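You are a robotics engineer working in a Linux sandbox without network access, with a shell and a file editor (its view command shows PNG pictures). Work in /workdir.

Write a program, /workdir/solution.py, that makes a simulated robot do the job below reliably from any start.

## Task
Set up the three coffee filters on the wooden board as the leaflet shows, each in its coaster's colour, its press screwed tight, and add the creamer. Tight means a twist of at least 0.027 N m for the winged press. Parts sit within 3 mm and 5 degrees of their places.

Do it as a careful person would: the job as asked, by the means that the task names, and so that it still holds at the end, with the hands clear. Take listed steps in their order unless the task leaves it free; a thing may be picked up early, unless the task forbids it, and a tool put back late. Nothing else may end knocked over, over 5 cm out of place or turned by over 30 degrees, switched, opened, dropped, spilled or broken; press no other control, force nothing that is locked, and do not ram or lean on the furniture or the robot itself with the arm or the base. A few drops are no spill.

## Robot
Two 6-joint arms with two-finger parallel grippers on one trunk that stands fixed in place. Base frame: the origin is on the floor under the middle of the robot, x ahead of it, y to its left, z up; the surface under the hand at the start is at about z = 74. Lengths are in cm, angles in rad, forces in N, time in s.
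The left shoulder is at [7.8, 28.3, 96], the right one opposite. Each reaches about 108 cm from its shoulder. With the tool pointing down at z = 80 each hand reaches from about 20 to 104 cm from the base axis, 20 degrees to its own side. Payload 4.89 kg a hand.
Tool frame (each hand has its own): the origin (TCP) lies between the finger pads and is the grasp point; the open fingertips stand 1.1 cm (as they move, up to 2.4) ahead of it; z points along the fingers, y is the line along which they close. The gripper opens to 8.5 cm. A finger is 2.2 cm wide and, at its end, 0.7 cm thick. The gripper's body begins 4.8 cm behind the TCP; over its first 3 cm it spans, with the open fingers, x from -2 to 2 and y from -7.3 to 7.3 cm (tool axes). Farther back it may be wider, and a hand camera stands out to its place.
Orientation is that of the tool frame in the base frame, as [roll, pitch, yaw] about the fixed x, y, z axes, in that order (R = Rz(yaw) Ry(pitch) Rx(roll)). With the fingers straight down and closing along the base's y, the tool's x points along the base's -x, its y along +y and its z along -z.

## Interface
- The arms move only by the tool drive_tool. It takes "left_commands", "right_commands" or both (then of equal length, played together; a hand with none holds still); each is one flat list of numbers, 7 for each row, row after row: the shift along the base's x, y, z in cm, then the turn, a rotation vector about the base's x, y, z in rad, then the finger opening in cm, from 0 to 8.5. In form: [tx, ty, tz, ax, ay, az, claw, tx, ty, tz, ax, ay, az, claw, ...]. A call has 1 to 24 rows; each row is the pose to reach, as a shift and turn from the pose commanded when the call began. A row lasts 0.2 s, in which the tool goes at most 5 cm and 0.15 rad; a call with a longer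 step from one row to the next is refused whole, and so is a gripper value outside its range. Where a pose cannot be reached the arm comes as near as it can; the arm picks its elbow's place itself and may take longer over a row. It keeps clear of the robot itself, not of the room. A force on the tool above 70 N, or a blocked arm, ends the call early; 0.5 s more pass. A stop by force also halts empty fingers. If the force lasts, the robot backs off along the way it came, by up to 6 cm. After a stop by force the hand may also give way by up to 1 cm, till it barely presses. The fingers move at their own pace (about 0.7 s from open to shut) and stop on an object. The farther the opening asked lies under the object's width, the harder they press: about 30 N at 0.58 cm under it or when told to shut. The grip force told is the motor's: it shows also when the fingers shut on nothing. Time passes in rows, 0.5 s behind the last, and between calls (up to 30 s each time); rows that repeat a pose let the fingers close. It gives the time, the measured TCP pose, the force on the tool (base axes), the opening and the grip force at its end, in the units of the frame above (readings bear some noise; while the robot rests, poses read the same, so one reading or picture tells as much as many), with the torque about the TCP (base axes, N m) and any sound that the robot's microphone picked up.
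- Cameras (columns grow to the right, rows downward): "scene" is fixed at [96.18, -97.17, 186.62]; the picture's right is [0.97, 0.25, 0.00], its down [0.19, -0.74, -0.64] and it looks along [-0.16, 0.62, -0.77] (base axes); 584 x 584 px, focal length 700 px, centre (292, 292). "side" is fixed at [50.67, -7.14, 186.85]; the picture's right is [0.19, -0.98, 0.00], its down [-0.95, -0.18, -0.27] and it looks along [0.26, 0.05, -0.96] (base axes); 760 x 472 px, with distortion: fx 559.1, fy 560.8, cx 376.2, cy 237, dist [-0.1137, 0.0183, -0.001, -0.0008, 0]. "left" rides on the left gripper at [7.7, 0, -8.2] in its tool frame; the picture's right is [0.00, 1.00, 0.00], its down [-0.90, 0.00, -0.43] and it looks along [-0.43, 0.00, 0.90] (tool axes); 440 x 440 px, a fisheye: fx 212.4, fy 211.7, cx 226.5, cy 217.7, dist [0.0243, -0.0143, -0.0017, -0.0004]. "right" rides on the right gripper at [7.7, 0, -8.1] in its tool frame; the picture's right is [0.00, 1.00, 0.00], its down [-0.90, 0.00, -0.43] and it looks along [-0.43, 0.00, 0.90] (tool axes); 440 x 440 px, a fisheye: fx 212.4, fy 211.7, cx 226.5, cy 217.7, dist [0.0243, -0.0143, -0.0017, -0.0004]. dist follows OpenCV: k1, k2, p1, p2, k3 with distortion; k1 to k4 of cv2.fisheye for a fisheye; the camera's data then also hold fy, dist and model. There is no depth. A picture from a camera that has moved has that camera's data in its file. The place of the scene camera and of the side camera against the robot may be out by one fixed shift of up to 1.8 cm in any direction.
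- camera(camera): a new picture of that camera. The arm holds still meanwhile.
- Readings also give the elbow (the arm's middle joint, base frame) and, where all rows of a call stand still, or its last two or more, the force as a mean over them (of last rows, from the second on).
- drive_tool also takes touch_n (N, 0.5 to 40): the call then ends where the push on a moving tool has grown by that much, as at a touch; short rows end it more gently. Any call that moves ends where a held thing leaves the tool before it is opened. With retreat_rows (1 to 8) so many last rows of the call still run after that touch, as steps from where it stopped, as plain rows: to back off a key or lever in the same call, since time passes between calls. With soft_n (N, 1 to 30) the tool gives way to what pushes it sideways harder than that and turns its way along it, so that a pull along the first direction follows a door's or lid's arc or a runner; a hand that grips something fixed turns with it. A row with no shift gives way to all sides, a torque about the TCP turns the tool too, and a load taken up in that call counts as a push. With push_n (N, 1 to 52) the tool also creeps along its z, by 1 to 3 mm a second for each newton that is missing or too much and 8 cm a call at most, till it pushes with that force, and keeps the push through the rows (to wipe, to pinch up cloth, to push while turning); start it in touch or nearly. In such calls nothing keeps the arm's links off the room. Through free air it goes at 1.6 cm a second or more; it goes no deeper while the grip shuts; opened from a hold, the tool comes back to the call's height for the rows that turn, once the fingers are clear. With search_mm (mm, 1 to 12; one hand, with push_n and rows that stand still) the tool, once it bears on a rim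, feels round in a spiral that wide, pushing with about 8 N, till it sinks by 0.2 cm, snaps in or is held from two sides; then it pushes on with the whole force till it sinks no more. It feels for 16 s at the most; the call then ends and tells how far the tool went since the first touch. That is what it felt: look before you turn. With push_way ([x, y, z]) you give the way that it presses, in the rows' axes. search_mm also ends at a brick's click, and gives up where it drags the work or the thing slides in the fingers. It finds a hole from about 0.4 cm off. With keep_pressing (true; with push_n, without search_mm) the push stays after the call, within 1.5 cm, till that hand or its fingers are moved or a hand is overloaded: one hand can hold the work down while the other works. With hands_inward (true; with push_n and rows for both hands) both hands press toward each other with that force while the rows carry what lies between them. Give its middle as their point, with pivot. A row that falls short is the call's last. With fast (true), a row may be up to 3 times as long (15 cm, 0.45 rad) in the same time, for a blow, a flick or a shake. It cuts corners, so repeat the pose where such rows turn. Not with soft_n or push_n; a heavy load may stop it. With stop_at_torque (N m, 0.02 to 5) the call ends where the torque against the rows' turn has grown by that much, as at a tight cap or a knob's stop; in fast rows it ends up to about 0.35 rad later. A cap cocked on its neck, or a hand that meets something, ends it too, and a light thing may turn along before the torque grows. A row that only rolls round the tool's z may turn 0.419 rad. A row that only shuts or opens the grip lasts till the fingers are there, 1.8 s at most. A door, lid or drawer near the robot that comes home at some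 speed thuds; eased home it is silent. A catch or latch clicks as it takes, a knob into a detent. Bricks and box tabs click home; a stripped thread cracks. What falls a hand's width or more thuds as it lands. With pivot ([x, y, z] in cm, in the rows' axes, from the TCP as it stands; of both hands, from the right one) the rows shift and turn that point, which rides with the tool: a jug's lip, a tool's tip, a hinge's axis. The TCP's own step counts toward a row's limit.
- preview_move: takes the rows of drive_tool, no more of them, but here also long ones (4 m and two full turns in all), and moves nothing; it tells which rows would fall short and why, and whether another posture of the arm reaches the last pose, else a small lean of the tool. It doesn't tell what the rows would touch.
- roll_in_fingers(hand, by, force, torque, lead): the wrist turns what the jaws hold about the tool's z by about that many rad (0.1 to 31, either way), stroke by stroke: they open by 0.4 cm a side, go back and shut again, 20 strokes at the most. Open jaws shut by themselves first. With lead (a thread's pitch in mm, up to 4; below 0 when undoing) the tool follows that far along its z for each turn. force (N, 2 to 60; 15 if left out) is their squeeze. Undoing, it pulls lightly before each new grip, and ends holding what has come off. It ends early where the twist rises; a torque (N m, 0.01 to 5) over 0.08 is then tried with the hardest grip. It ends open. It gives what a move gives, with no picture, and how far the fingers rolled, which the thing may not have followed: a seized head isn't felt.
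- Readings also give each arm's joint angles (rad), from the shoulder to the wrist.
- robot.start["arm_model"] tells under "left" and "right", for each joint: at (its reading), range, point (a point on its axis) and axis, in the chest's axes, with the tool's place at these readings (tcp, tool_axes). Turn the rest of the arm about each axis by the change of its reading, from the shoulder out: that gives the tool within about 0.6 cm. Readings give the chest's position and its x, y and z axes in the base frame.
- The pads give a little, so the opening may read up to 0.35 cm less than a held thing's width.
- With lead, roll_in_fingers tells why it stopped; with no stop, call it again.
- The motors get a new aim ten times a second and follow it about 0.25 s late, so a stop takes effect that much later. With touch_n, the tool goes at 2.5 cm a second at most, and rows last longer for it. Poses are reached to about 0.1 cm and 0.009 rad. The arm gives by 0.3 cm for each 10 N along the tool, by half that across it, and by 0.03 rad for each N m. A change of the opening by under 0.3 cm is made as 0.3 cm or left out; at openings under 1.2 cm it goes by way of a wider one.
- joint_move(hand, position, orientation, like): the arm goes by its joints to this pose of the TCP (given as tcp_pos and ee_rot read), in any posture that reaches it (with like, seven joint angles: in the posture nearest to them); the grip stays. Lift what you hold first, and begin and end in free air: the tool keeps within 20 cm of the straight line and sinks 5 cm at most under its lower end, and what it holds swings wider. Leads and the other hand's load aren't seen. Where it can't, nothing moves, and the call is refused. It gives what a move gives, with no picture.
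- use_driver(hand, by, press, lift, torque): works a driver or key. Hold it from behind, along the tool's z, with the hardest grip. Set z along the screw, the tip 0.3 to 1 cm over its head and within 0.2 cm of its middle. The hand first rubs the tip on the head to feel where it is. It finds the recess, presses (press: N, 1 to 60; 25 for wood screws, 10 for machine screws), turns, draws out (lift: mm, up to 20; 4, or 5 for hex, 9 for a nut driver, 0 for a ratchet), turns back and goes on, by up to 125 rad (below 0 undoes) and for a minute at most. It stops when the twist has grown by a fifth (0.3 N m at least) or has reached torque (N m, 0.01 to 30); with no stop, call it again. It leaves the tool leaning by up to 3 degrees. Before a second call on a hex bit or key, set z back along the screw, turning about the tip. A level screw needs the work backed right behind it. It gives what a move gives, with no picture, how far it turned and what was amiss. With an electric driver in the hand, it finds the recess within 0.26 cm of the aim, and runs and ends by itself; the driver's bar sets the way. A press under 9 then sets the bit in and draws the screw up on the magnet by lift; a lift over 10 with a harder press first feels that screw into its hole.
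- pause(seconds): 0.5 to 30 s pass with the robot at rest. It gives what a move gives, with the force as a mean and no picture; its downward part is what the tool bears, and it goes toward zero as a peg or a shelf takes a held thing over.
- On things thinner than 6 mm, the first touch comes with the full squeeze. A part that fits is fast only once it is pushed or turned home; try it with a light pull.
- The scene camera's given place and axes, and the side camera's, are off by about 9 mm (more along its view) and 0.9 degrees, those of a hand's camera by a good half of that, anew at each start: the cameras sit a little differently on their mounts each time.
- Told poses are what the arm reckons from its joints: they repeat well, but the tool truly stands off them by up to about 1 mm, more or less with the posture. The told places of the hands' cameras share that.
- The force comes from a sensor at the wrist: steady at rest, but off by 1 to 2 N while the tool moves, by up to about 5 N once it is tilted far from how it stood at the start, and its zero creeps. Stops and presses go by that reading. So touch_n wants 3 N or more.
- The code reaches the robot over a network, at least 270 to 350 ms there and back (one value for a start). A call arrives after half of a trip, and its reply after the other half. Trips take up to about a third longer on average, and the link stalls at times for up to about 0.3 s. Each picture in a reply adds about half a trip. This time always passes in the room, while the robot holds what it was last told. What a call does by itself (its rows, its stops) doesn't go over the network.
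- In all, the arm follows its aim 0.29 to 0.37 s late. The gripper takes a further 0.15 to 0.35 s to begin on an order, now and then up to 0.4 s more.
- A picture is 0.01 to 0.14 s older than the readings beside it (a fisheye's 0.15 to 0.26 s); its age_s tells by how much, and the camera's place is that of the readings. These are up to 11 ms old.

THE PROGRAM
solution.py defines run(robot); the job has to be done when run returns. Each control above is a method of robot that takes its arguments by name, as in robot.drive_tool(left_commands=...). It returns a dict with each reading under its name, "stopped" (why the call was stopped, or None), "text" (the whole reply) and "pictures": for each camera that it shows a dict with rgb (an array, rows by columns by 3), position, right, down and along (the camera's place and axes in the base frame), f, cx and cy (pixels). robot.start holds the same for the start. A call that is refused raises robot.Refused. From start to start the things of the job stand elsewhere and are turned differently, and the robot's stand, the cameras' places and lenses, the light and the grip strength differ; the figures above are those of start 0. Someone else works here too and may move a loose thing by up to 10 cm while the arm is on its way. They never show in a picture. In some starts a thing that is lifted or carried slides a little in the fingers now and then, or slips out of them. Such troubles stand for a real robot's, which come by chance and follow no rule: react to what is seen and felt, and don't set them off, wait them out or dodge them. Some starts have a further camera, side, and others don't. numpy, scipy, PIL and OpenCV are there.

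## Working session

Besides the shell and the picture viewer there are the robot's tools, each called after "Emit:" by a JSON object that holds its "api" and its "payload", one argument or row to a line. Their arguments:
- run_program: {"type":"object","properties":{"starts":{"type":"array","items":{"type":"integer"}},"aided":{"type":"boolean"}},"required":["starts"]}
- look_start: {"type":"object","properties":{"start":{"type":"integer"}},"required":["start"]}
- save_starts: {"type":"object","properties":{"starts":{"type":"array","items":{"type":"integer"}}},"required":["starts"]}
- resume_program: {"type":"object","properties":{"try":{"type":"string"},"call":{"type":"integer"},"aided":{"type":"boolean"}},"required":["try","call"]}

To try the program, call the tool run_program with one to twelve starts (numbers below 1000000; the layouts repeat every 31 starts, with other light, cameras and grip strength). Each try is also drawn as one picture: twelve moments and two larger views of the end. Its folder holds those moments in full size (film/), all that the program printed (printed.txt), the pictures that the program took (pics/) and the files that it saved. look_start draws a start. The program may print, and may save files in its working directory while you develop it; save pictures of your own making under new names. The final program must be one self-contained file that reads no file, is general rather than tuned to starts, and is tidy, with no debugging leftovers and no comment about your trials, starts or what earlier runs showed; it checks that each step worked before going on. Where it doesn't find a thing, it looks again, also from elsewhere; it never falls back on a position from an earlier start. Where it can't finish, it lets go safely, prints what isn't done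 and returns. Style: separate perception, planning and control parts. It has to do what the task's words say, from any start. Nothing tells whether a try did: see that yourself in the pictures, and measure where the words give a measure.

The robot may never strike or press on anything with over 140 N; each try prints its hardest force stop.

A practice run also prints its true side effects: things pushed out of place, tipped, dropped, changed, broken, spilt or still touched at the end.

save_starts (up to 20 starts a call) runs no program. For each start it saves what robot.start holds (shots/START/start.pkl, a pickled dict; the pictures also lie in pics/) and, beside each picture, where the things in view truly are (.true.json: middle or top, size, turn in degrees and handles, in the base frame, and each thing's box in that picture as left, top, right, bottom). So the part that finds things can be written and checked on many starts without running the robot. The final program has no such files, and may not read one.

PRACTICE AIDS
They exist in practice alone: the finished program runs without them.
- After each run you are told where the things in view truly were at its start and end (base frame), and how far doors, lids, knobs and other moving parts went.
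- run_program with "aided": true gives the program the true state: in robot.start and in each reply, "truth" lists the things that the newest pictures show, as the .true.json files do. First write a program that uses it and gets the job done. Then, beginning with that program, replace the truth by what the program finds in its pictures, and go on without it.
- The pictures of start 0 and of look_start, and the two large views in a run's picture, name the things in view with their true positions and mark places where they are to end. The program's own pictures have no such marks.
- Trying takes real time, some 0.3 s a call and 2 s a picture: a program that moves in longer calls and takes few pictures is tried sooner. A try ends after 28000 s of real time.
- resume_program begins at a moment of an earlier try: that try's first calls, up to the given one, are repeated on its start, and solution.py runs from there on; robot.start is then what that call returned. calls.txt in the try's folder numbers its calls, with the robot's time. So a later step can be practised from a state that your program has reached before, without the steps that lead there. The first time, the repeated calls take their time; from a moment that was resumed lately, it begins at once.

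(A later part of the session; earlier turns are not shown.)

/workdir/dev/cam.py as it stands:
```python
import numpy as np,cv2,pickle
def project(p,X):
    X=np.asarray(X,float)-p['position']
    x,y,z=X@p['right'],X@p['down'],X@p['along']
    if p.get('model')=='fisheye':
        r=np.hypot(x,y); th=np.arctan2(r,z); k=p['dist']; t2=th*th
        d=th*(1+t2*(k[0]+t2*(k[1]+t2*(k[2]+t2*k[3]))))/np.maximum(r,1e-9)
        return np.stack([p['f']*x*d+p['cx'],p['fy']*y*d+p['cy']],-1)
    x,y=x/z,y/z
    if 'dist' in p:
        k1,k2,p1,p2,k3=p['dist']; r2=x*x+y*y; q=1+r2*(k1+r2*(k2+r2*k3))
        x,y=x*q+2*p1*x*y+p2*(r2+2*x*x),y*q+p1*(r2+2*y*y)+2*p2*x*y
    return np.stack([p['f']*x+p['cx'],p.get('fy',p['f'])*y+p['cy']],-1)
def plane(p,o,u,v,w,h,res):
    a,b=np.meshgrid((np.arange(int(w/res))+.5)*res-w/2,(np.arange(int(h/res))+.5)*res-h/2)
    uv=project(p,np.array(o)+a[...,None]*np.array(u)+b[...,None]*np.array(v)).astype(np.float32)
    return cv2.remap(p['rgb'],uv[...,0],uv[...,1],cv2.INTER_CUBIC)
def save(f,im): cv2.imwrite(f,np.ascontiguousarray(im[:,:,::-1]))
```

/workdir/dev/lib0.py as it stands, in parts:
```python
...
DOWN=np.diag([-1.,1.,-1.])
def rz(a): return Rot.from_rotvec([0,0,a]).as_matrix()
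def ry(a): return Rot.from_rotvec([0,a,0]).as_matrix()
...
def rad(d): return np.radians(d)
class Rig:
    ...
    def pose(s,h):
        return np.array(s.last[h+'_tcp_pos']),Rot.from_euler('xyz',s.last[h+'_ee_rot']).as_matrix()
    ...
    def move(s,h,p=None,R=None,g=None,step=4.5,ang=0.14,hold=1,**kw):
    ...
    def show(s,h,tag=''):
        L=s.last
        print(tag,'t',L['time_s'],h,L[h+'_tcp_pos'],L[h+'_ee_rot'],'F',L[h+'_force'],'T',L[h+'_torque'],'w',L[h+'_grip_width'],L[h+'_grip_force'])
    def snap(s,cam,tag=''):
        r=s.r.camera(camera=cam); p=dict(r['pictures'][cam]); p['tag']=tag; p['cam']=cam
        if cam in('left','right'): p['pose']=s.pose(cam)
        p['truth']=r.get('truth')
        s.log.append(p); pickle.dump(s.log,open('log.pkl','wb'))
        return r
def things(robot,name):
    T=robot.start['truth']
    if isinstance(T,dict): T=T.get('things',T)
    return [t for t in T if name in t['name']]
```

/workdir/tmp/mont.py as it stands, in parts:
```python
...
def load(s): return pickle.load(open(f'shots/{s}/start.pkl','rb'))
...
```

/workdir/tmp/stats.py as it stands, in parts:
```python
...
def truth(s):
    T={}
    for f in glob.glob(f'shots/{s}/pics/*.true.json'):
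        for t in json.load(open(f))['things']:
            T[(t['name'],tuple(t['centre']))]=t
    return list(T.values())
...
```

Emit:
{"api": "run_program", "payload": {
  "starts": [0]
}}

```text
start 0: the program ran to its end; ended at 96 s after 62 calls; force stops 0; side effects: none; picture: runs/005_start0/film.png
truly, at the start (base frame, cm): short glass middle [71.5, 36.0, 77.8], turned -140.0 degrees; red drip plate middle [86.5, -10.8, 74.9], turned 2.0 degrees; red brewing cup middle [61.4, -52.0, 76.7], turned -76.0 degrees; red phin lid middle [81.0, 19.2, 75.9], turned -79.0 degrees; short glass middle [83.1, 44.5, 77.8], turned 179.0 degrees; gold drip plate middle [85.8, -33.9, 74.9], turned 52.0 degrees; gold brewing cup middle [58.4, -28.0, 76.7], turned 98.0 degrees; gold phin lid middle [58.2, 3.7, 75.9], turned -123.0 degrees; short glass middle [89.3, 2.7, 77.8], turned 151.0 degrees; blue drip plate middle [98.2, 26.5, 74.9], turned -11.0 degrees; blue brewing cup middle [89.2, -53.3, 76.7], turned 147.0 degrees; blue phin lid middle [58.3, 19.3, 75.9], turned -131.0 degrees; china creamer middle [79.8, 33.1, 76.5], turned -95.0 degrees; winged press middle [68.3, -39.6, 75.6], turned 148.0 degrees; winged press middle [77.0, -52.7, 75.6], turned 48.0 degrees; winged press middle [104.8, -38.3, 75.6], turned -52.0 degrees
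truly, at the end (base frame, cm): short glass middle [71.5, 36.0, 77.8], turned -140.0 degrees; red drip plate middle [86.5, -10.8, 74.9], turned 2.0 degrees; red brewing cup middle [61.4, -52.0, 76.7], turned -76.0 degrees; red phin lid middle [81.0, 19.2, 75.9], turned -79.0 degrees; short glass middle [83.1, 44.5, 77.8], turned 179.0 degrees; gold drip plate middle [85.8, -33.9, 74.9], turned 52.0 degrees; gold brewing cup middle [58.4, -28.0, 76.7], turned 98.0 degrees; gold phin lid middle [58.2, 3.7, 75.9], turned -123.0 degrees; short glass middle [89.3, 2.7, 77.8], turned 151.0 degrees; blue drip plate middle [98.2, 26.5, 74.9], turned -11.0 degrees; blue brewing cup middle [89.2, -53.3, 76.7], turned 147.0 degrees; blue phin lid middle [58.3, 19.3, 75.9], turned -131.0 degrees; china creamer middle [79.8, 33.1, 76.5], turned -95.0 degrees; winged press middle [68.3, -39.6, 75.6], turned 148.0 degrees; winged press middle [77.0, -52.7, 75.6], turned 48.0 degrees; winged press middle [104.8, -38.3, 75.6], turned -52.0 degrees
cup_top t 6.6 right [61.62, -28.04, 82.41] [-3.135, -0.406, 3.138] F [0.4, 0.2, 0.7] T [-0.02, 0.02, 0.05] w 8.51 0.1
cup_45 t 12.1 right [57.82, -27.98, 82.48] [3.14, 0.342, 3.141] F [-1.6, -0.4, 0.4] T [0.06, -0.19, 0.02] w 8.51 0.0
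press_top t 17.7 right [71.59, -39.6, 79.53] [3.138, -0.412, -3.14] F [0.3, 0.3, 0.9] T [-0.04, -0.01, 0.05] w 8.51 0.0
press_45 t 23.8 right [68.76, -38.89, 79.62] [-3.141, 0.344, -2.13] F [-1.4, 0.8, 0.7] T [-0.16, -0.17, -0.07] w 8.51 0.1
plate_top t 29.8 right [87.56, -34.26, 85.97] [3.117, -0.358, -3.07] F [0.6, 0.5, 0.1] T [-0.05, 0.05, 0.05] w 8.51 0.0
plate_45 t 35.3 right [86.59, -33.88, 79.07] [-3.138, 0.335, -3.14] F [-0.8, -0.2, 0.9] T [0.02, -0.08, 0.01] w 8.51 0.0
lid_top t 42.3 right [61.54, 3.73, 79.87] [-3.138, -0.407, 3.14] F [0.4, 0.2, 0.8] T [-0.01, 0.0, 0.05] w 8.51 0.1
lid_45 t 47.9 right [59.02, 3.65, 80.06] [3.14, 0.342, 3.134] F [-1.6, -0.2, 0.5] T [0.04, -0.2, 0.01] w 8.51 0.1
ring_top t 53.4 right [76.82, -15.89, 79.84] [-3.14, -0.409, -3.14] F [0.0, 0.6, 0.5] T [-0.08, -0.04, 0.07] w 8.51 0.0
ring_45 t 59.0 right [74.3, -16.01, 80.05] [-3.14, 0.34, -3.137] F [-1.3, 0.9, 0.3] T [-0.1, -0.15, -0.03] w 8.51 0.1
glass_top t 64.1 right [85.64, -4.32, 87.99] [-3.138, -0.117, -3.14] F [-0.1, 0.3, 0.0] T [-0.04, -0.03, 0.01] w 8.51 0.0
glass_45 t 68.8 right [88.75, 2.7, 83.48] [3.136, 0.346, 3.14] F [-0.7, 0.2, 0.3] T [-0.02, -0.09, -0.01] w 8.51 0.1
press_b t 75.6 right [70.32, -40.89, 78.41] [-3.138, 0.082, 2.585] F [-0.7, 0.2, 1.0] T [0.0, -0.08, 0.02] w 8.51 0.0
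press_c t 84.9 right [66.29, -38.34, 78.42] [-3.14, 0.079, -0.557] F [-0.4, -0.3, 0.6] T [0.05, -0.07, 0.01] w 8.51 0.1
STOP stopped in row 9 (left hand): the arm was blocked; the commanded pose is now the measured one
STOP stopped in row 3 (left hand): the arm was blocked; the commanded pose is now the measured one
creamer t 95.7 left [81.55, 33.49, 86.86] [3.14, -0.271, -2.805] F [0.1, -0.6, 0.0] T [0.1, -0.01, -0.02] w 8.51 0.0
```

```bash
cd /workdir; python3 - <<'E'
import sys; sys.path.insert(0,'dev')
from cam import *
L=pickle.load(open('runs/005_start0/log.pkl','rb'))
ims=[]
for p in L:
    im=p['rgb'][110:330,116:336]
    im=cv2.resize(im,(440,440),interpolation=cv2.INTER_CUBIC)
    im=np.clip(im*1.7,0,255).astype(np.uint8)
    cv2.putText(im,p['tag'],(5,20),0,0.6,(255,255,0),2); ims.append(im)
ims.append(L[0]['rgb'])
save('tmp/a.png',np.vstack([np.hstack(ims[i:i+4]) for i in range(0,16,4)]))
E
```

```text
(no output)
```

View /workdir/tmp/a.png

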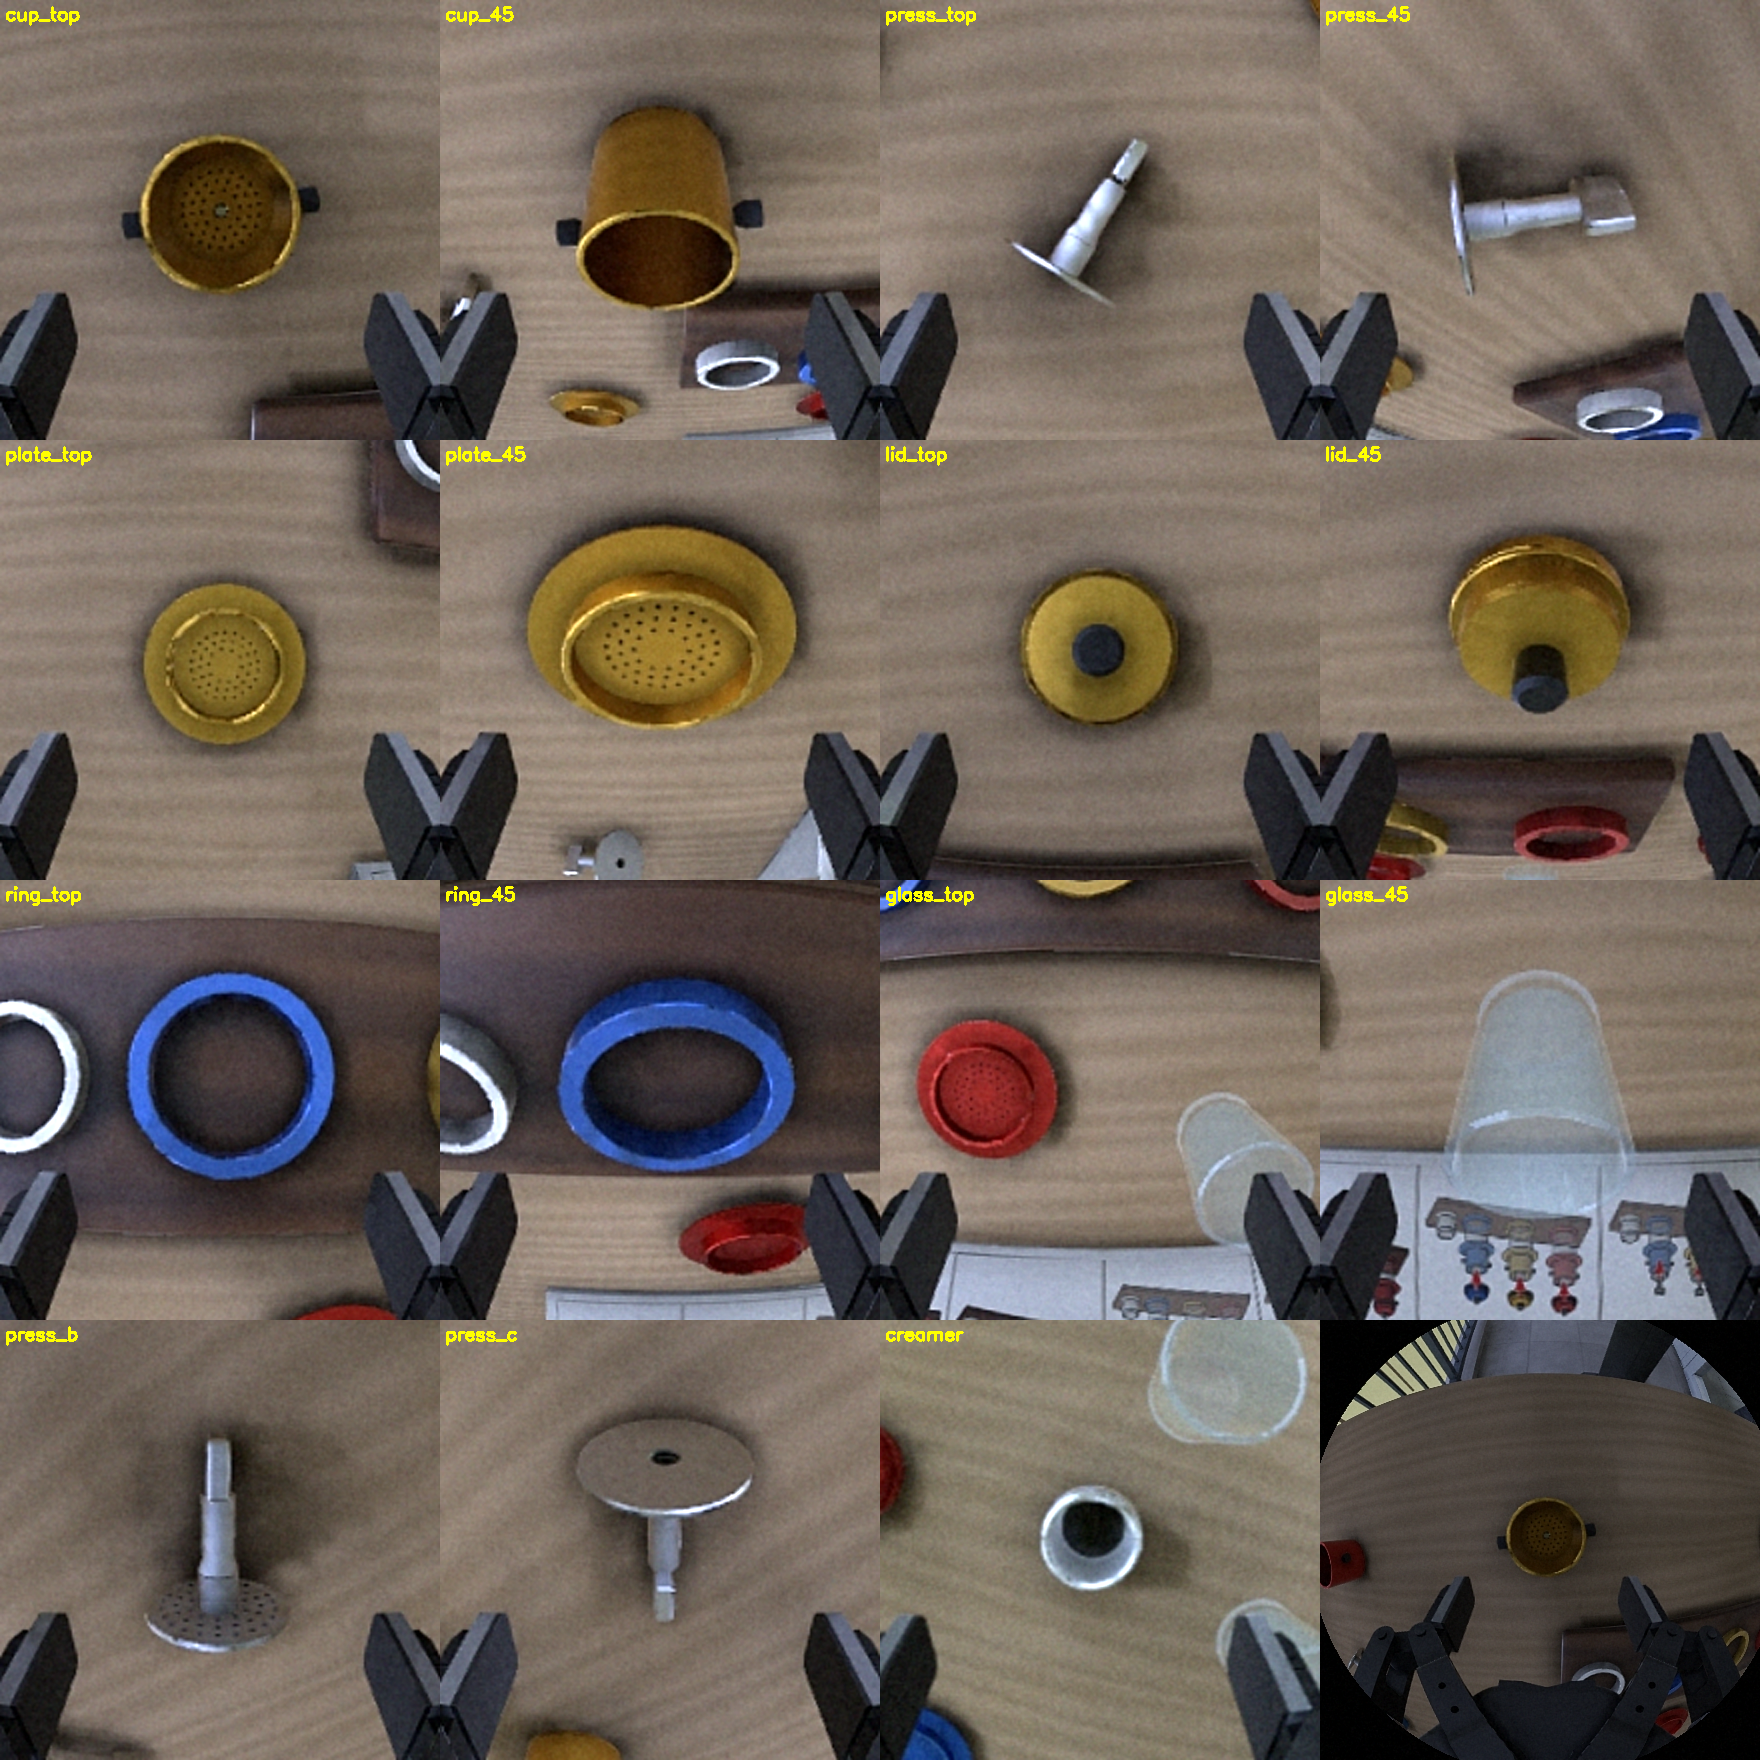

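```bash
cd /workdir; cat > dev/kin0.py <<'E'
import numpy as np
from scipy.spatial.transform import Rotation as Rot
def ik(side,p,R):
    s=1 if side=='left' else -1
    M=np.array([1,s,1.]); p=p*M; R=R*M[:,None]*M[None,:]
    B=np.array([6,42,96.]); z=R[:,2]; W=p-24.2*z; d=W-B
    phi=np.arctan2(d[1],d[0])+np.arcsin(13.35/np.hypot(d[0],d[1]))
    er=np.array([np.cos(phi),np.sin(phi),0]); et=np.array([-er[1],er[0],0])
    u=np.cross(z,et); u/=np.linalg.norm(u)
    W1=W-10*u; a=(W1-B)@er; h=W1[2]-96; D=np.hypot(a,h)
    q4=np.arccos(np.clip((D*D-42.5**2-39.22**2)/(2*42.5*39.22),-1,1))
    q2=np.arctan2(a,h)-np.arctan2(39.22*np.sin(q4),42.5+39.22*np.cos(q4))
    th=np.arctan2(-u[2],u@er); q5=q2+q4-th; q6=np.arccos(-z@et)
    q7=np.arctan2(-R[:,0]@np.cross(-z,u),-R[:,0]@u)
    E=B+42.5*(np.sin(q2)*er+np.cos(q2)*np.array([0,0,1]))
    J=dict(S=B-13.8*et,E1=E-13.8*et,E2=E-.7*et,W1=W1+12.65*et,W2=W1,W3=W,F=W+10*z,et=et,u=u)
    return np.array([-phi,q2,0,q4,q5,q6,q7]),D,{k:v*M for k,v in J.items()}
E
python3 - <<'E'
import sys,re; sys.path.insert(0,'dev')
from cam import *; from kin0 import *
np.set_printoptions(precision=3,suppress=True)
for s in (0,5,11):
    d=pickle.load(open(f'shots/{s}/start.pkl','rb'))
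    for h in('left','right'):
        q,D,J=ik(h,np.array(d[h+'_tcp_pos']),Rot.from_euler('xyz',d[h+'_ee_rot']).as_matrix()); print(q-d[h+'_joint angles'],J['E2']-d[h+'_elbow'])
print(ik('right',np.array([79.95,-10.03,109.96]),Rot.from_euler('xyz',[-3.141,.613,3.138]).as_matrix())[0],[0.291, 0.497, 0.0, 1.309, 2.4, 1.738, 0.244])
for p,r in (([106.33, -19.84, 97.95],[3.14, 0.607, -3.138]),([104.8, -12.19, 95.96],[3.137, 0.625, -3.14]),([101.61, -2.36, 88.95],[3.135, 0.621, -3.14]),([87.56, -34.26, 85.97],[3.117, -0.358, -3.07]),([85.64, -4.32, 87.99],[-3.138, -0.117, -3.14])):
    print(ik('right',np.array(p),Rot.from_euler('xyz',r).as_matrix())[:2])
print(ik('left',np.array([55.39, 37.25, 104.93]),Rot.from_euler('xyz',[-3.14, 0.005, 3.138]).as_matrix()))
print(ik('left',np.array([81.55, 33.49, 86.86]),Rot.from_euler('xyz',[3.14, -0.271, -2.805]).as_matrix()))
ims=[]
for s,c,box in ((7,'scene',(0,100,260,360)),(27,'scene',(0,0,300,300)),(2,'side',(380,230,620,470)),(13,'side',(380,150,700,470)),(1,'side',(380,180,660,460)),(11,'scene',(20,0,400,380))):
    d=pickle.load(open(f'shots/{s}/start.pkl','rb')); p=d['pictures'][c]
    k=600/(box[2]-box[0]); im=cv2.resize(p['rgb'][box[1]:box[3],box[0]:box[2]],(600,600),interpolation=cv2.INTER_CUBIC)
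    im=(255*(im/255)**.6).astype(np.uint8)
    def circ(X,r,col):
        uv=(project(p,X)-box[:2])*k; cv2.circle(im,tuple(int(v) for v in uv),int(k*r*p['f']/((X-p['position'])@p['along'])),col,1)
    for h in('left','right'):
        P=np.array(d[h+'_tcp_pos']);R=Rot.from_euler('xyz',d[h+'_ee_rot']).as_matrix()
        q,D,J=ik(h,P,R)
        for n in('W1','W2','W3','F'): circ(J[n],4.2,(255,0,0))
        circ(J['W1']+2.5*J['et'],4.5,(255,255,0));circ(J['W2']-2.5*J['u'],4.5,(255,255,0));circ(J['W3']-2.5*R[:,2],4.5,(255,255,0))
        for n in('E1','E2'): circ(J[n],6,(255,0,0))
        for X,r in (([0,0,0],.5),([8.6,0,-10],3),([-5.5,0,-11],3),([0,5.3,-6],2),([0,-5.3,-6],2),([0,0,-10],4)): circ(P+R@np.array(X),r,(0,255,0))
    ims.append(im)
save('tmp/a.png',np.vstack([np.hstack(ims[:3]),np.hstack(ims[3:])]))
E
```

```text
[ 0.001 -0.001  0.    -0.     0.     0.     0.001] [ 0.018  0.016 -0.05 ]
[ 0.001 -0.     0.     0.    -0.    -0.     0.002] [ 0.007 -0.003 -0.047]
[ 0.    -0.001  0.    -0.     0.001 -0.001  0.003] [ 0.021 -0.021  0.017]
[-0.     0.     0.     0.001 -0.    -0.001  0.001] [-0.072 -0.033 -0.028]
[ 0.    -0.     0.     0.     0.002 -0.001  0.001] [ 0.004 -0.013  0.04 ]
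[ 0.001  0.001  0.     0.001 -0.002  0.001  0.001] [-0.028  0.031  0.023]
[0.293 0.498 0.    1.309 2.399 1.74  0.245] [0.291, 0.497, 0.0, 1.309, 2.4, 1.738, 0.244]
(array([0.1  , 1.341, 0.   , 0.064, 2.01 , 1.624, 0.079]), np.float64(81.67885947560741))
(array([0.188, 1.389, 0.   , 0.026, 2.032, 1.675, 0.152]), np.float64(81.71297974992521))
(array([0.303, 1.442, 0.   , 0.09 , 2.133, 1.738, 0.247]), np.float64(81.63796264199237))
(array([-0.062,  1.331,  0.   ,  0.086,  1.059,  1.593, -0.125]), np.float64(81.64436146838908))
(array([0.282, 1.308, 0.   , 0.107, 1.301, 1.542, 0.278]), np.float64(81.60386899158512))
(array([-0.178, -0.01 ,  0.   ,  1.823,  1.818,  1.568, -0.181]), np.float64(50.12731758869368), {'S': array([ 8.441, 28.418, 96.   ]), 'E1': array([  8.033,  28.344, 138.498]), 'E2': array([  5.717,  41.238, 138.498]), 'W1': array([ 43.19 ,  47.971, 129.083]), 'W2': array([ 45.427,  35.52 , 129.083]), 'W3': array([ 55.269,  37.289, 129.13 ]), 'F': array([ 55.319,  37.273, 119.13 ]), 'et': array([-0.177,  0.984,  0.   ]), 'u': array([0.984, 0.177, 0.005])})
(array([-0.085,  0.896,  0.   ,  0.926,  1.559,  1.506,  0.242]), np.float64(73.12886227900536), {'S': array([ 7.177, 28.25 , 96.   ]), 'E1': array([ 40.249,  31.081, 122.543]), 'E2': array([ 39.131,  44.134, 122.543]), 'W1': array([ 76.978,  47.374, 112.779]), 'W2': array([ 78.057,  34.77 , 112.779]), 'W3': array([ 87.677,  35.593, 110.177]), 'F': array([ 85.145,  34.724, 100.542]), 'et': array([-0.085,  0.996,  0.   ]), 'u': array([ 0.962,  0.082, -0.26 ])})
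```

View /workdir/tmp/a.png

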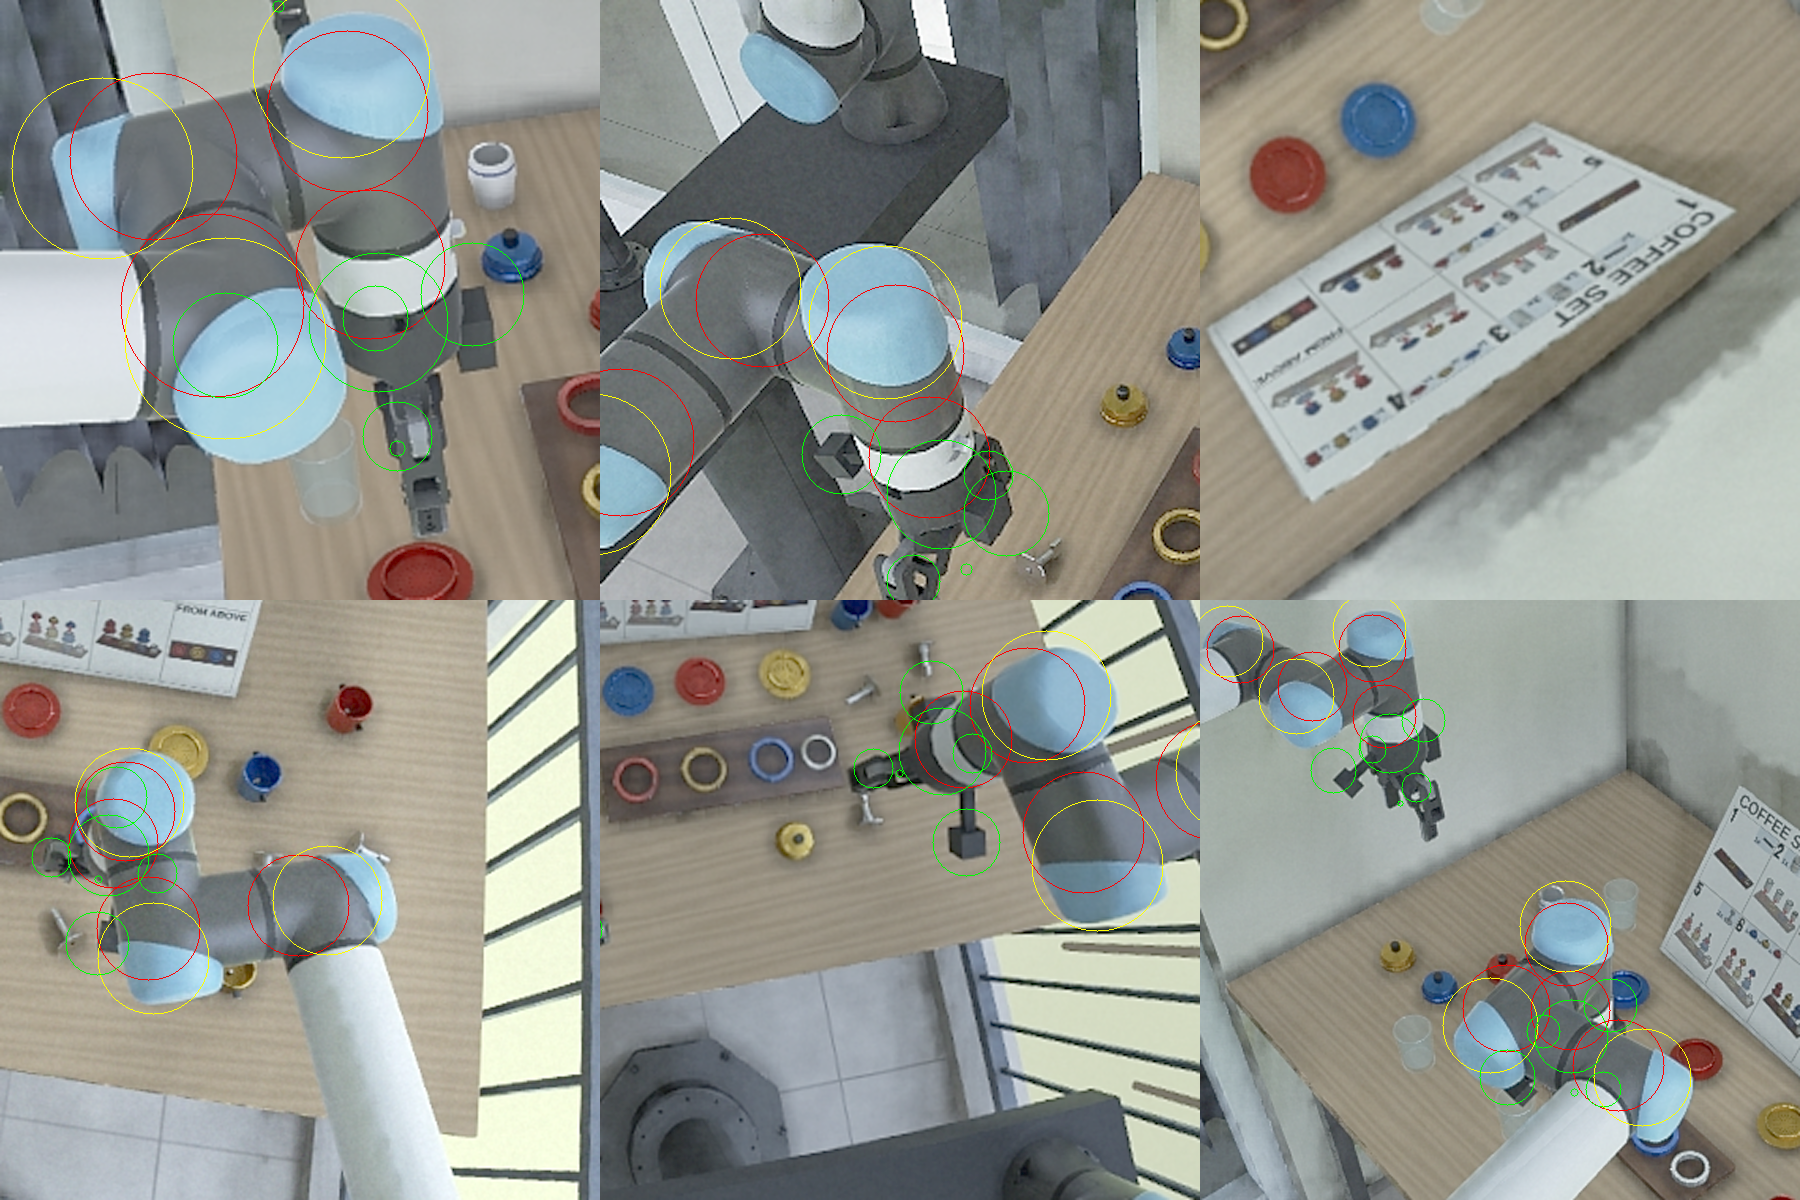

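```bash
cd /workdir; python3 - <<'E'
import sys,re; sys.path.insert(0,'dev')
from cam import *
rows=[]
for s,x in ((0,75),(13,60),(2,75)):
    d=pickle.load(open(f'shots/{s}/start.pkl','rb')); ims=[]
    for c in('scene','side','right'):
        im=plane(d['pictures'][c],[x,-70,95],[0,-1,0],[0,0,-1],50,60,0.125)
        im=(255*(im/255)**.7).astype(np.uint8)
        for y in range(-90,-49,10):
            u=int((-45-y)*8); cv2.line(im,(u,0),(u,800),(0,255,0),1); cv2.putText(im,str(y),(u+2,475),0,0.4,(255,0,0))
        for z in range(70,121,10):
            v=int((125-z)*8); cv2.line(im,(0,v),(600,v),(0,255,0),1); cv2.putText(im,str(z),(2,v-2),0,0.4,(255,0,0))
        ims.append(im)
    rows.append(np.hstack(ims))
save('tmp/a.png',np.vstack(rows))
E
```

```text
(no output)
```

View /workdir/tmp/a.png

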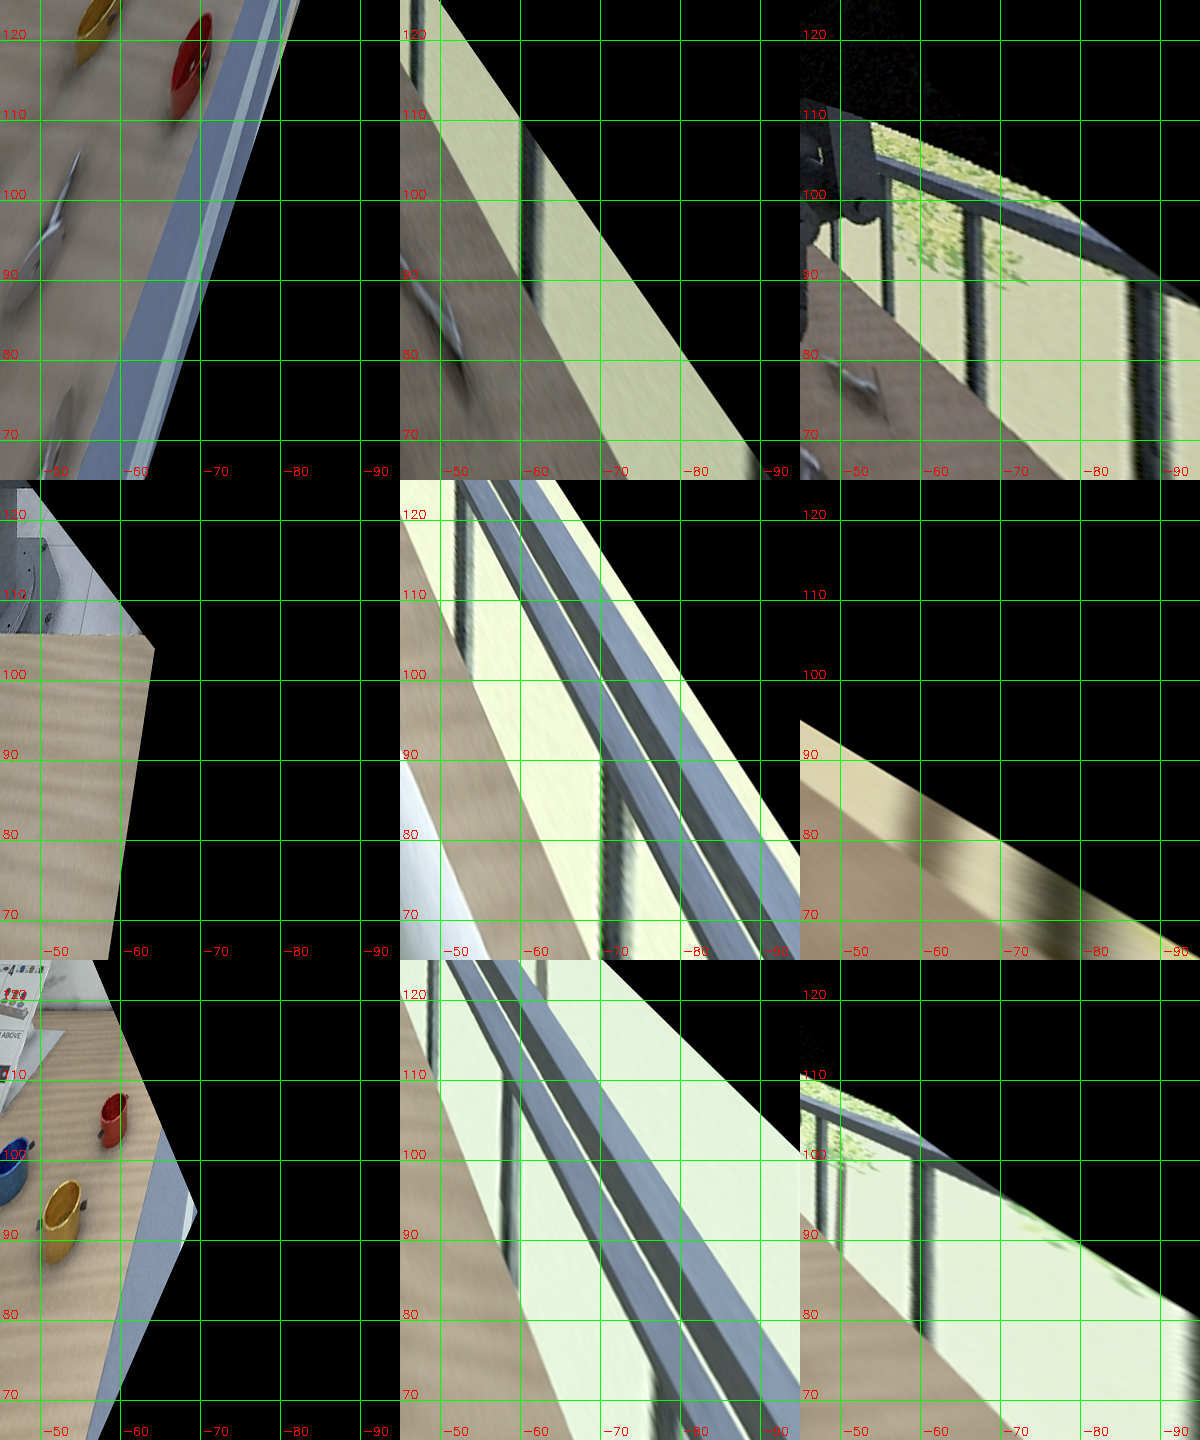

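```bash
cd /workdir; python3 - <<'E'
import sys; sys.path.insert(0,'tmp')
from stats import truth
for s in (9,11):
    print(s,[(t['name'][:9]+t['name'].split()[-1][:3],t['centre'][:2],t['yaw']) for t in truth(s)])
E
cat > dev/e3.py <<'E'
def T(g,robot,name,k=0): return things(robot,name)[k]
def lookat(g,h,c,dist,tilt,yaw,tag):
    R=rz(rad(yaw))@ry(-rad(tilt))@DOWN
    d=R@np.array([-0.43,0,0.9]); p=np.array(c)-d*dist-R@np.array([7.7,0,-8.2])
    g.move(h,p,R); g.snap(h,tag)
def run(robot):
    g=Rig(robot); y0=6.3
    g.move('right',[55,-30,105],DOWN)
    for h in('left','right'):
        for c,dist,tilt,yaw in (([73,y0,76],24,0,0),([73,y0,76],24,0,-70),([73,y0-4,76],24,0,70),([73,y0,76],21,25,0),([73,y0,76],21,-20,0),([73,y0+10,76],19,0,0),([73,y0-14,76],19,0,0)):
            lookat(g,h,c,dist,tilt,yaw,'cal')
        if h=='left': g.move(h,[55,30,100],DOWN)
    h='right'
    for nm,xy,w in (('table',[52,-15],0),('table',[52,-15],5),('table',[52,-15],8.5),('board',[77.3,y0-5.4],0),('ring',[73+3.1,y0],0)):
        g.move(h,[*xy,86],DOWN,g=w,hold=4); g.move(h,[*xy,81.5 if nm!='table' else 77.5]); g.snap(h,'fingers%g'%w)
        g.move(h,[*xy,74],step=0.3,touch_n=3); g.show(h,nm); g.last=robot.pause(seconds=0.5); g.show(h,nm); g.move(h,[*xy,86])
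    for nm,k,z,yaw in (('gold drip',0,74+1.15+1.96,0),('gold phin',0,77+1.4,90),('red brewing',0,79,None),('winged press',None,0,0)):
        if k is None:
            t=min(things(robot,nm),key=lambda t:t['centre'][1]); yaw=t['yaw']; z=74.3+2.4
        else: t=T(g,robot,nm)
        if yaw is None: yaw=t['yaw']
        yaw=(yaw+90)%180-90
        R=rz(rad(yaw))@DOWN; c=np.array([*t['centre'][:2],z]); print(t)
        g.move(h,c+[0,0,12],R,g=7.5 if 'drip' in nm or 'brew' in nm else 4); g.move(h,c); g.snap(h,'pre '+nm)
        g.move(h,g=0,hold=0); g.show(h,nm); g.move(h,c+[0,0,14]); g.show(h,nm);g.snap(h,'held '+nm)
        g.move(h,[75,6,103],rz(rad(-20))@DOWN if 0 else rz(rad(0))@DOWN); g.snap(h,'held '+nm)
        g.move(h,[75,6,103],rz(rad(-130))@DOWN)
        g.move('left',[62,22,102],rz(rad(-45))@ry(-rad(70))@DOWN)
        g.move('left',[68.5,12.5,101],rz(rad(-45))@ry(-rad(70))@DOWN); g.snap('left','side '+nm); g.log[-1]['other']=g.pose(h)
        g.move('left',[68.5,12.5,96],rz(rad(-45))@ry(-rad(85))@DOWN); g.snap('left','side '+nm); g.log[-1]['other']=g.pose(h)
        g.move('left',[55,28,102],rz(rad(-45))@ry(-rad(70))@DOWN)
        g.move(h,c+[0,0,14],R); g.move(h,c+[0,0,.05]); g.move(h,g=7.5 if 'drip' in nm or 'brew' in nm else 4,hold=0); g.move(h,c+[0,0,14])
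    g.snap('scene')
E
cat dev/lib0.py dev/e3.py > solution.py
```

```text
9 [('short glagla', [86.5, 24.3], 172.0), ('red drip pla', [87.1, -1.8], -92.0), ('red brewicup', [73.7, -25.6], -46.0), ('red phin lid', [74.6, 38.2], -68.0), ('short glagla', [91.6, 53.5], 145.0), ('gold drippla', [58.1, 2.0], 132.0), ('gold brewcup', [62.6, -36.2], -50.0), ('gold phinlid', [58.7, 16.2], 1.0), ('short glagla', [61.4, 35.9], 24.0), ('blue drippla', [90.5, 13.7], 140.0), ('blue brewcup', [91.8, -25.0], -122.0), ('blue phinlid', [95.6, 41.5], -9.0), ('china crecre', [79.5, 47.9], -108.0), ('winged prpre', [90.0, -11.2], 41.0), ('winged prpre', [83.2, -21.5], 51.0), ('winged prpre', [71.8, -41.7], -77.0)]
11 [('short glagla', [98.1, 32.0], 87.0), ('red drip pla', [87.7, 2.0], 55.0), ('red brewicup', [76.5, -27.5], 102.0), ('red phin lid', [76.6, 35.6], -174.0), ('short glagla', [55.8, 29.4], -131.0), ('gold drippla', [89.3, -15.5], -101.0), ('gold brewcup', [75.5, -48.1], 176.0), ('gold phinlid', [65.1, 49.0], 66.0), ('short glagla', [59.5, 9.1], -126.0), ('blue drippla', [88.4, 19.8], 77.0), ('blue brewcup', [50.8, -10.6], 99.0), ('blue phinlid', [66.5, 39.1], 162.0), ('china crecre', [90.5, 40.6], -48.0), ('winged prpre', [102.0, -31.6], 174.0), ('winged prpre', [55.0, -22.4], 158.0), ('winged prpre', [65.5, -41.4], -37.0)]
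```

Emit:
{"api": "run_program", "payload": {
  "starts": [9],
  "aided": true
}}

```text
start 9: the program ran to its end; ended at 242 s after 137 calls; force stops 0; side effects: none; picture: runs/006_start9/film.png
truly, at the start (base frame, cm): short glass middle [86.5, 24.3, 77.8], turned 172.0 degrees; red drip plate middle [87.1, -1.8, 74.9], turned -92.0 degrees; red brewing cup middle [73.7, -25.6, 76.7], turned -46.0 degrees; red phin lid middle [74.6, 38.2, 75.9], turned -68.0 degrees; short glass middle [91.6, 53.5, 77.8], turned 145.0 degrees; gold drip plate middle [58.1, 2.0, 74.9], turned 132.0 degrees; gold brewing cup middle [62.6, -36.2, 76.7], turned -50.0 degrees; gold phin lid middle [58.7, 16.2, 75.9], turned 1.0 degrees; short glass middle [61.4, 35.9, 77.8], turned 24.0 degrees; blue drip plate middle [90.5, 13.7, 74.9], turned 140.0 degrees; blue brewing cup middle [91.8, -25.0, 76.7], turned -122.0 degrees; blue phin lid middle [95.6, 41.5, 75.9], turned -9.0 degrees; china creamer middle [79.5, 47.9, 76.5], turned -108.0 degrees; winged press middle [90.0, -11.2, 75.6], turned 41.0 degrees; winged press middle [83.2, -21.5, 75.6], turned 51.0 degrees; winged press middle [71.8, -41.7, 75.6], turned -77.0 degrees
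truly, at the end (base frame, cm): short glass middle [86.5, 24.3, 77.8], turned 172.0 degrees; red drip plate middle [87.1, -1.8, 74.9], turned -92.0 degrees; red brewing cup middle [73.7, -25.6, 76.7], turned -46.0 degrees; red phin lid middle [74.6, 38.2, 75.9], turned -68.0 degrees; short glass middle [91.6, 53.5, 77.8], turned 145.0 degrees; gold drip plate middle [58.1, 2.0, 74.9], turned 132.0 degrees; gold brewing cup middle [62.6, -36.2, 76.7], turned -50.0 degrees; gold phin lid middle [58.7, 16.2, 75.9], turned 1.0 degrees; short glass middle [61.4, 35.9, 77.8], turned 24.0 degrees; blue drip plate middle [90.5, 13.7, 74.9], turned 140.0 degrees; blue brewing cup middle [91.8, -25.0, 76.7], turned -122.0 degrees; blue phin lid middle [95.6, 41.5, 75.9], turned -9.0 degrees; china creamer middle [79.5, 47.9, 76.5], turned -108.0 degrees; winged press middle [90.0, -11.2, 75.6], turned 41.0 degrees; winged press middle [83.2, -21.5, 75.6], turned 51.0 degrees; winged press middle [71.8, -41.7, 75.6], turned -77.0 degrees
141, 0.002, -3.14] F [-0.7, -0.4, 0.8] T [0.06, -0.12, -0.03] w 8.53 0.3
table t 78.5 right [51.97, -15.0, 75.11] [-3.141, 0.002, -3.142] F [-0.8, -0.1, 0.8] T [-0.01, -0.12, -0.02] w 8.53 0.1
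STOP stopped in row 13 (right hand): the force on the tool changed by as much as was asked; the commanded pose now lies on the row's line, as far along as the tool got
board t 88.6 right [77.3, 0.94, 78.23] [-3.14, 0.0, -3.142] F [-1.3, 0.1, 0.2] T [-0.03, -0.2, 0.0] w 0.0 31.6
board t 89.9 right [77.3, 0.94, 78.23] [-3.14, 0.0, -3.142] F [-1.5, -0.1, 0.2] T [0.01, -0.22, 0.0] w 0.0 31.1
STOP stopped in row 9 (right hand): the force on the tool changed by as much as was asked; the commanded pose now lies on the row's line, as far along as the tool got
ring t 98.1 right [76.07, 6.3, 79.42] [3.142, -0.007, -3.133] F [0.1, -0.4, 1.2] T [0.03, 0.02, 0.01] w 0.0 32.1
ring t 99.5 right [76.07, 6.3, 79.42] [3.14, -0.007, -3.133] F [0.2, -0.3, 0.7] T [0.02, 0.04, 0.0] w 0.0 32.0
{'name': 'gold drip plate', 'centre': [58.1, 2.0, 74.9], 'size': [8.2, 8.2, 1.9], 'yaw': 132.0, 'tilt': 0, 'foot_top_z': [74.0, 75.9]}
gold drip t 107.5 right [58.12, 2.09, 77.2] [3.142, 0.0, 3.135] F [-0.2, -0.7, 2.3] T [0.11, -0.02, -0.03] w 5.8 39.7
gold drip t 109.4 right [58.05, 1.99, 91.05] [3.142, 0.0, 3.135] F [-0.2, 0.1, -0.2] T [-0.03, -0.04, -0.01] w 5.8 39.8
{'name': 'gold phin lid', 'centre': [58.7, 16.2, 75.9], 'size': [5.8, 5.8, 3.9], 'yaw': 1.0, 'tilt': 0, 'foot_top_z': [74.0, 77.9]}
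gold phin t 144.1 right [58.7, 16.25, 78.87] [3.14, -0.002, 1.572] F [-1.1, -0.6, 9.4] T [-0.09, 0.11, 0.01] w 1.61 39.6
gold phin t 146.0 right [58.66, 16.22, 91.98] [-3.141, 0.0, 1.572] F [0.0, 0.3, -0.7] T [-0.04, -0.02, -0.01] w 1.61 39.7
{'name': 'red brewing cup', 'centre': [73.7, -25.6, 76.7], 'size': [7.0, 5.1, 5.5], 'yaw': -46.0, 'tilt': 0, 'foot_top_z': [74.0, 79.5]}
red brewing t 178.9 right [73.7, -25.6, 79.03] [3.14, 0.002, 2.339] F [-0.5, -0.2, -0.2] T [0.04, -0.08, -0.01] w 5.07 39.2
red brewing t 180.8 right [73.67, -25.59, 92.99] [3.14, 0.002, 2.339] F [-0.5, 0.2, -0.3] T [-0.02, -0.05, -0.01] w 5.07 39.8
{'name': 'winged press', 'centre': [71.8, -41.7, 75.6], 'size': [4.3, 4.3, 5.2], 'yaw': -77.0, 'tilt': 102, 'foot_top_z': [73.0, 78.2]}
winged press t 211.6 right [71.82, -41.7, 76.71] [-3.138, 0.002, 1.798] F [-0.6, 0.1, 0.8] T [-0.03, -0.07, 0.0] w 1.12 39.7
winged press t 213.7 right [71.82, -41.69, 90.72] [-3.138, 0.002, 1.798] F [-0.1, -0.3, -0.8] T [0.02, -0.02, -0.02] w 1.12 39.9
```

```bash
cd /workdir; grep '^table' runs/006_start9/printed.txt; python3 - <<'E'
import sys; sys.path.insert(0,'dev')
from cam import *
L=pickle.load(open('runs/006_start9/log.pkl','rb'))
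print([(i,p['tag']) for i,p in enumerate(L)])
ims=[]
for p in L:
    if p['tag'][:4] in('side','held'):
        im=p['rgb'][110:370,96:356]
        im=cv2.resize(im,(420,420),interpolation=cv2.INTER_CUBIC)
        cv2.putText(im,p['tag'],(5,20),0,0.6,(255,255,0),2); ims.append(im)
save('tmp/a.png',np.vstack([np.hstack(ims[i:i+4]) for i in range(0,16,4)]))
E
```

```text
table t 58.3 right [52.01, -14.98, 76.44] [-3.141, 0.002, -3.14] F [0.1, -0.7, 0.4] T [0.12, -0.02, -0.01] w 0.0 32.2
table t 59.6 right [52.01, -14.98, 76.44] [-3.141, 0.002, -3.142] F [0.0, -0.3, 0.2] T [0.05, 0.01, 0.0] w 0.0 31.8
table t 67.3 right [52.01, -14.99, 76.12] [-3.141, 0.002, -3.142] F [0.2, 0.1, 0.9] T [-0.02, 0.01, -0.02] w 4.97 0.0
table t 68.7 right [52.01, -14.98, 76.13] [-3.141, 0.002, -3.142] F [-0.3, -0.1, 0.9] T [-0.01, -0.02, -0.01] w 4.97 0.1
table t 77.2 right [51.98, -15.0, 75.11] [-3.141, 0.002, -3.14] F [-0.7, -0.4, 0.8] T [0.06, -0.12, -0.03] w 8.53 0.3
table t 78.5 right [51.97, -15.0, 75.11] [-3.141, 0.002, -3.142] F [-0.8, -0.1, 0.8] T [-0.01, -0.12, -0.02] w 8.53 0.1
[(0, 'cal'), (1, 'cal'), (2, 'cal'), (3, 'cal'), (4, 'cal'), (5, 'cal'), (6, 'cal'), (7, 'cal'), (8, 'cal'), (9, 'cal'), (10, 'cal'), (11, 'cal'), (12, 'cal'), (13, 'cal'), (14, 'fingers0'), (15, 'fingers5'), (16, 'fingers8.5'), (17, 'fingers0'), (18, 'fingers0'), (19, 'pre gold drip'), (20, 'held gold drip'), (21, 'held gold drip'), (22, 'side gold drip'), (23, 'side gold drip'), (24, 'pre gold phin'), (25, 'held gold phin'), (26, 'held gold phin'), (27, 'side gold phin'), (28, 'side gold phin'), (29, 'pre red brewing'), (30, 'held red brewing'), (31, 'held red brewing'), (32, 'side red brewing'), (33, 'side red brewing'), (34, 'pre winged press'), (35, 'held winged press'), (36, 'held winged press'), (37,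 'side winged press'), (38, 'side winged press'), (39, '')]
```

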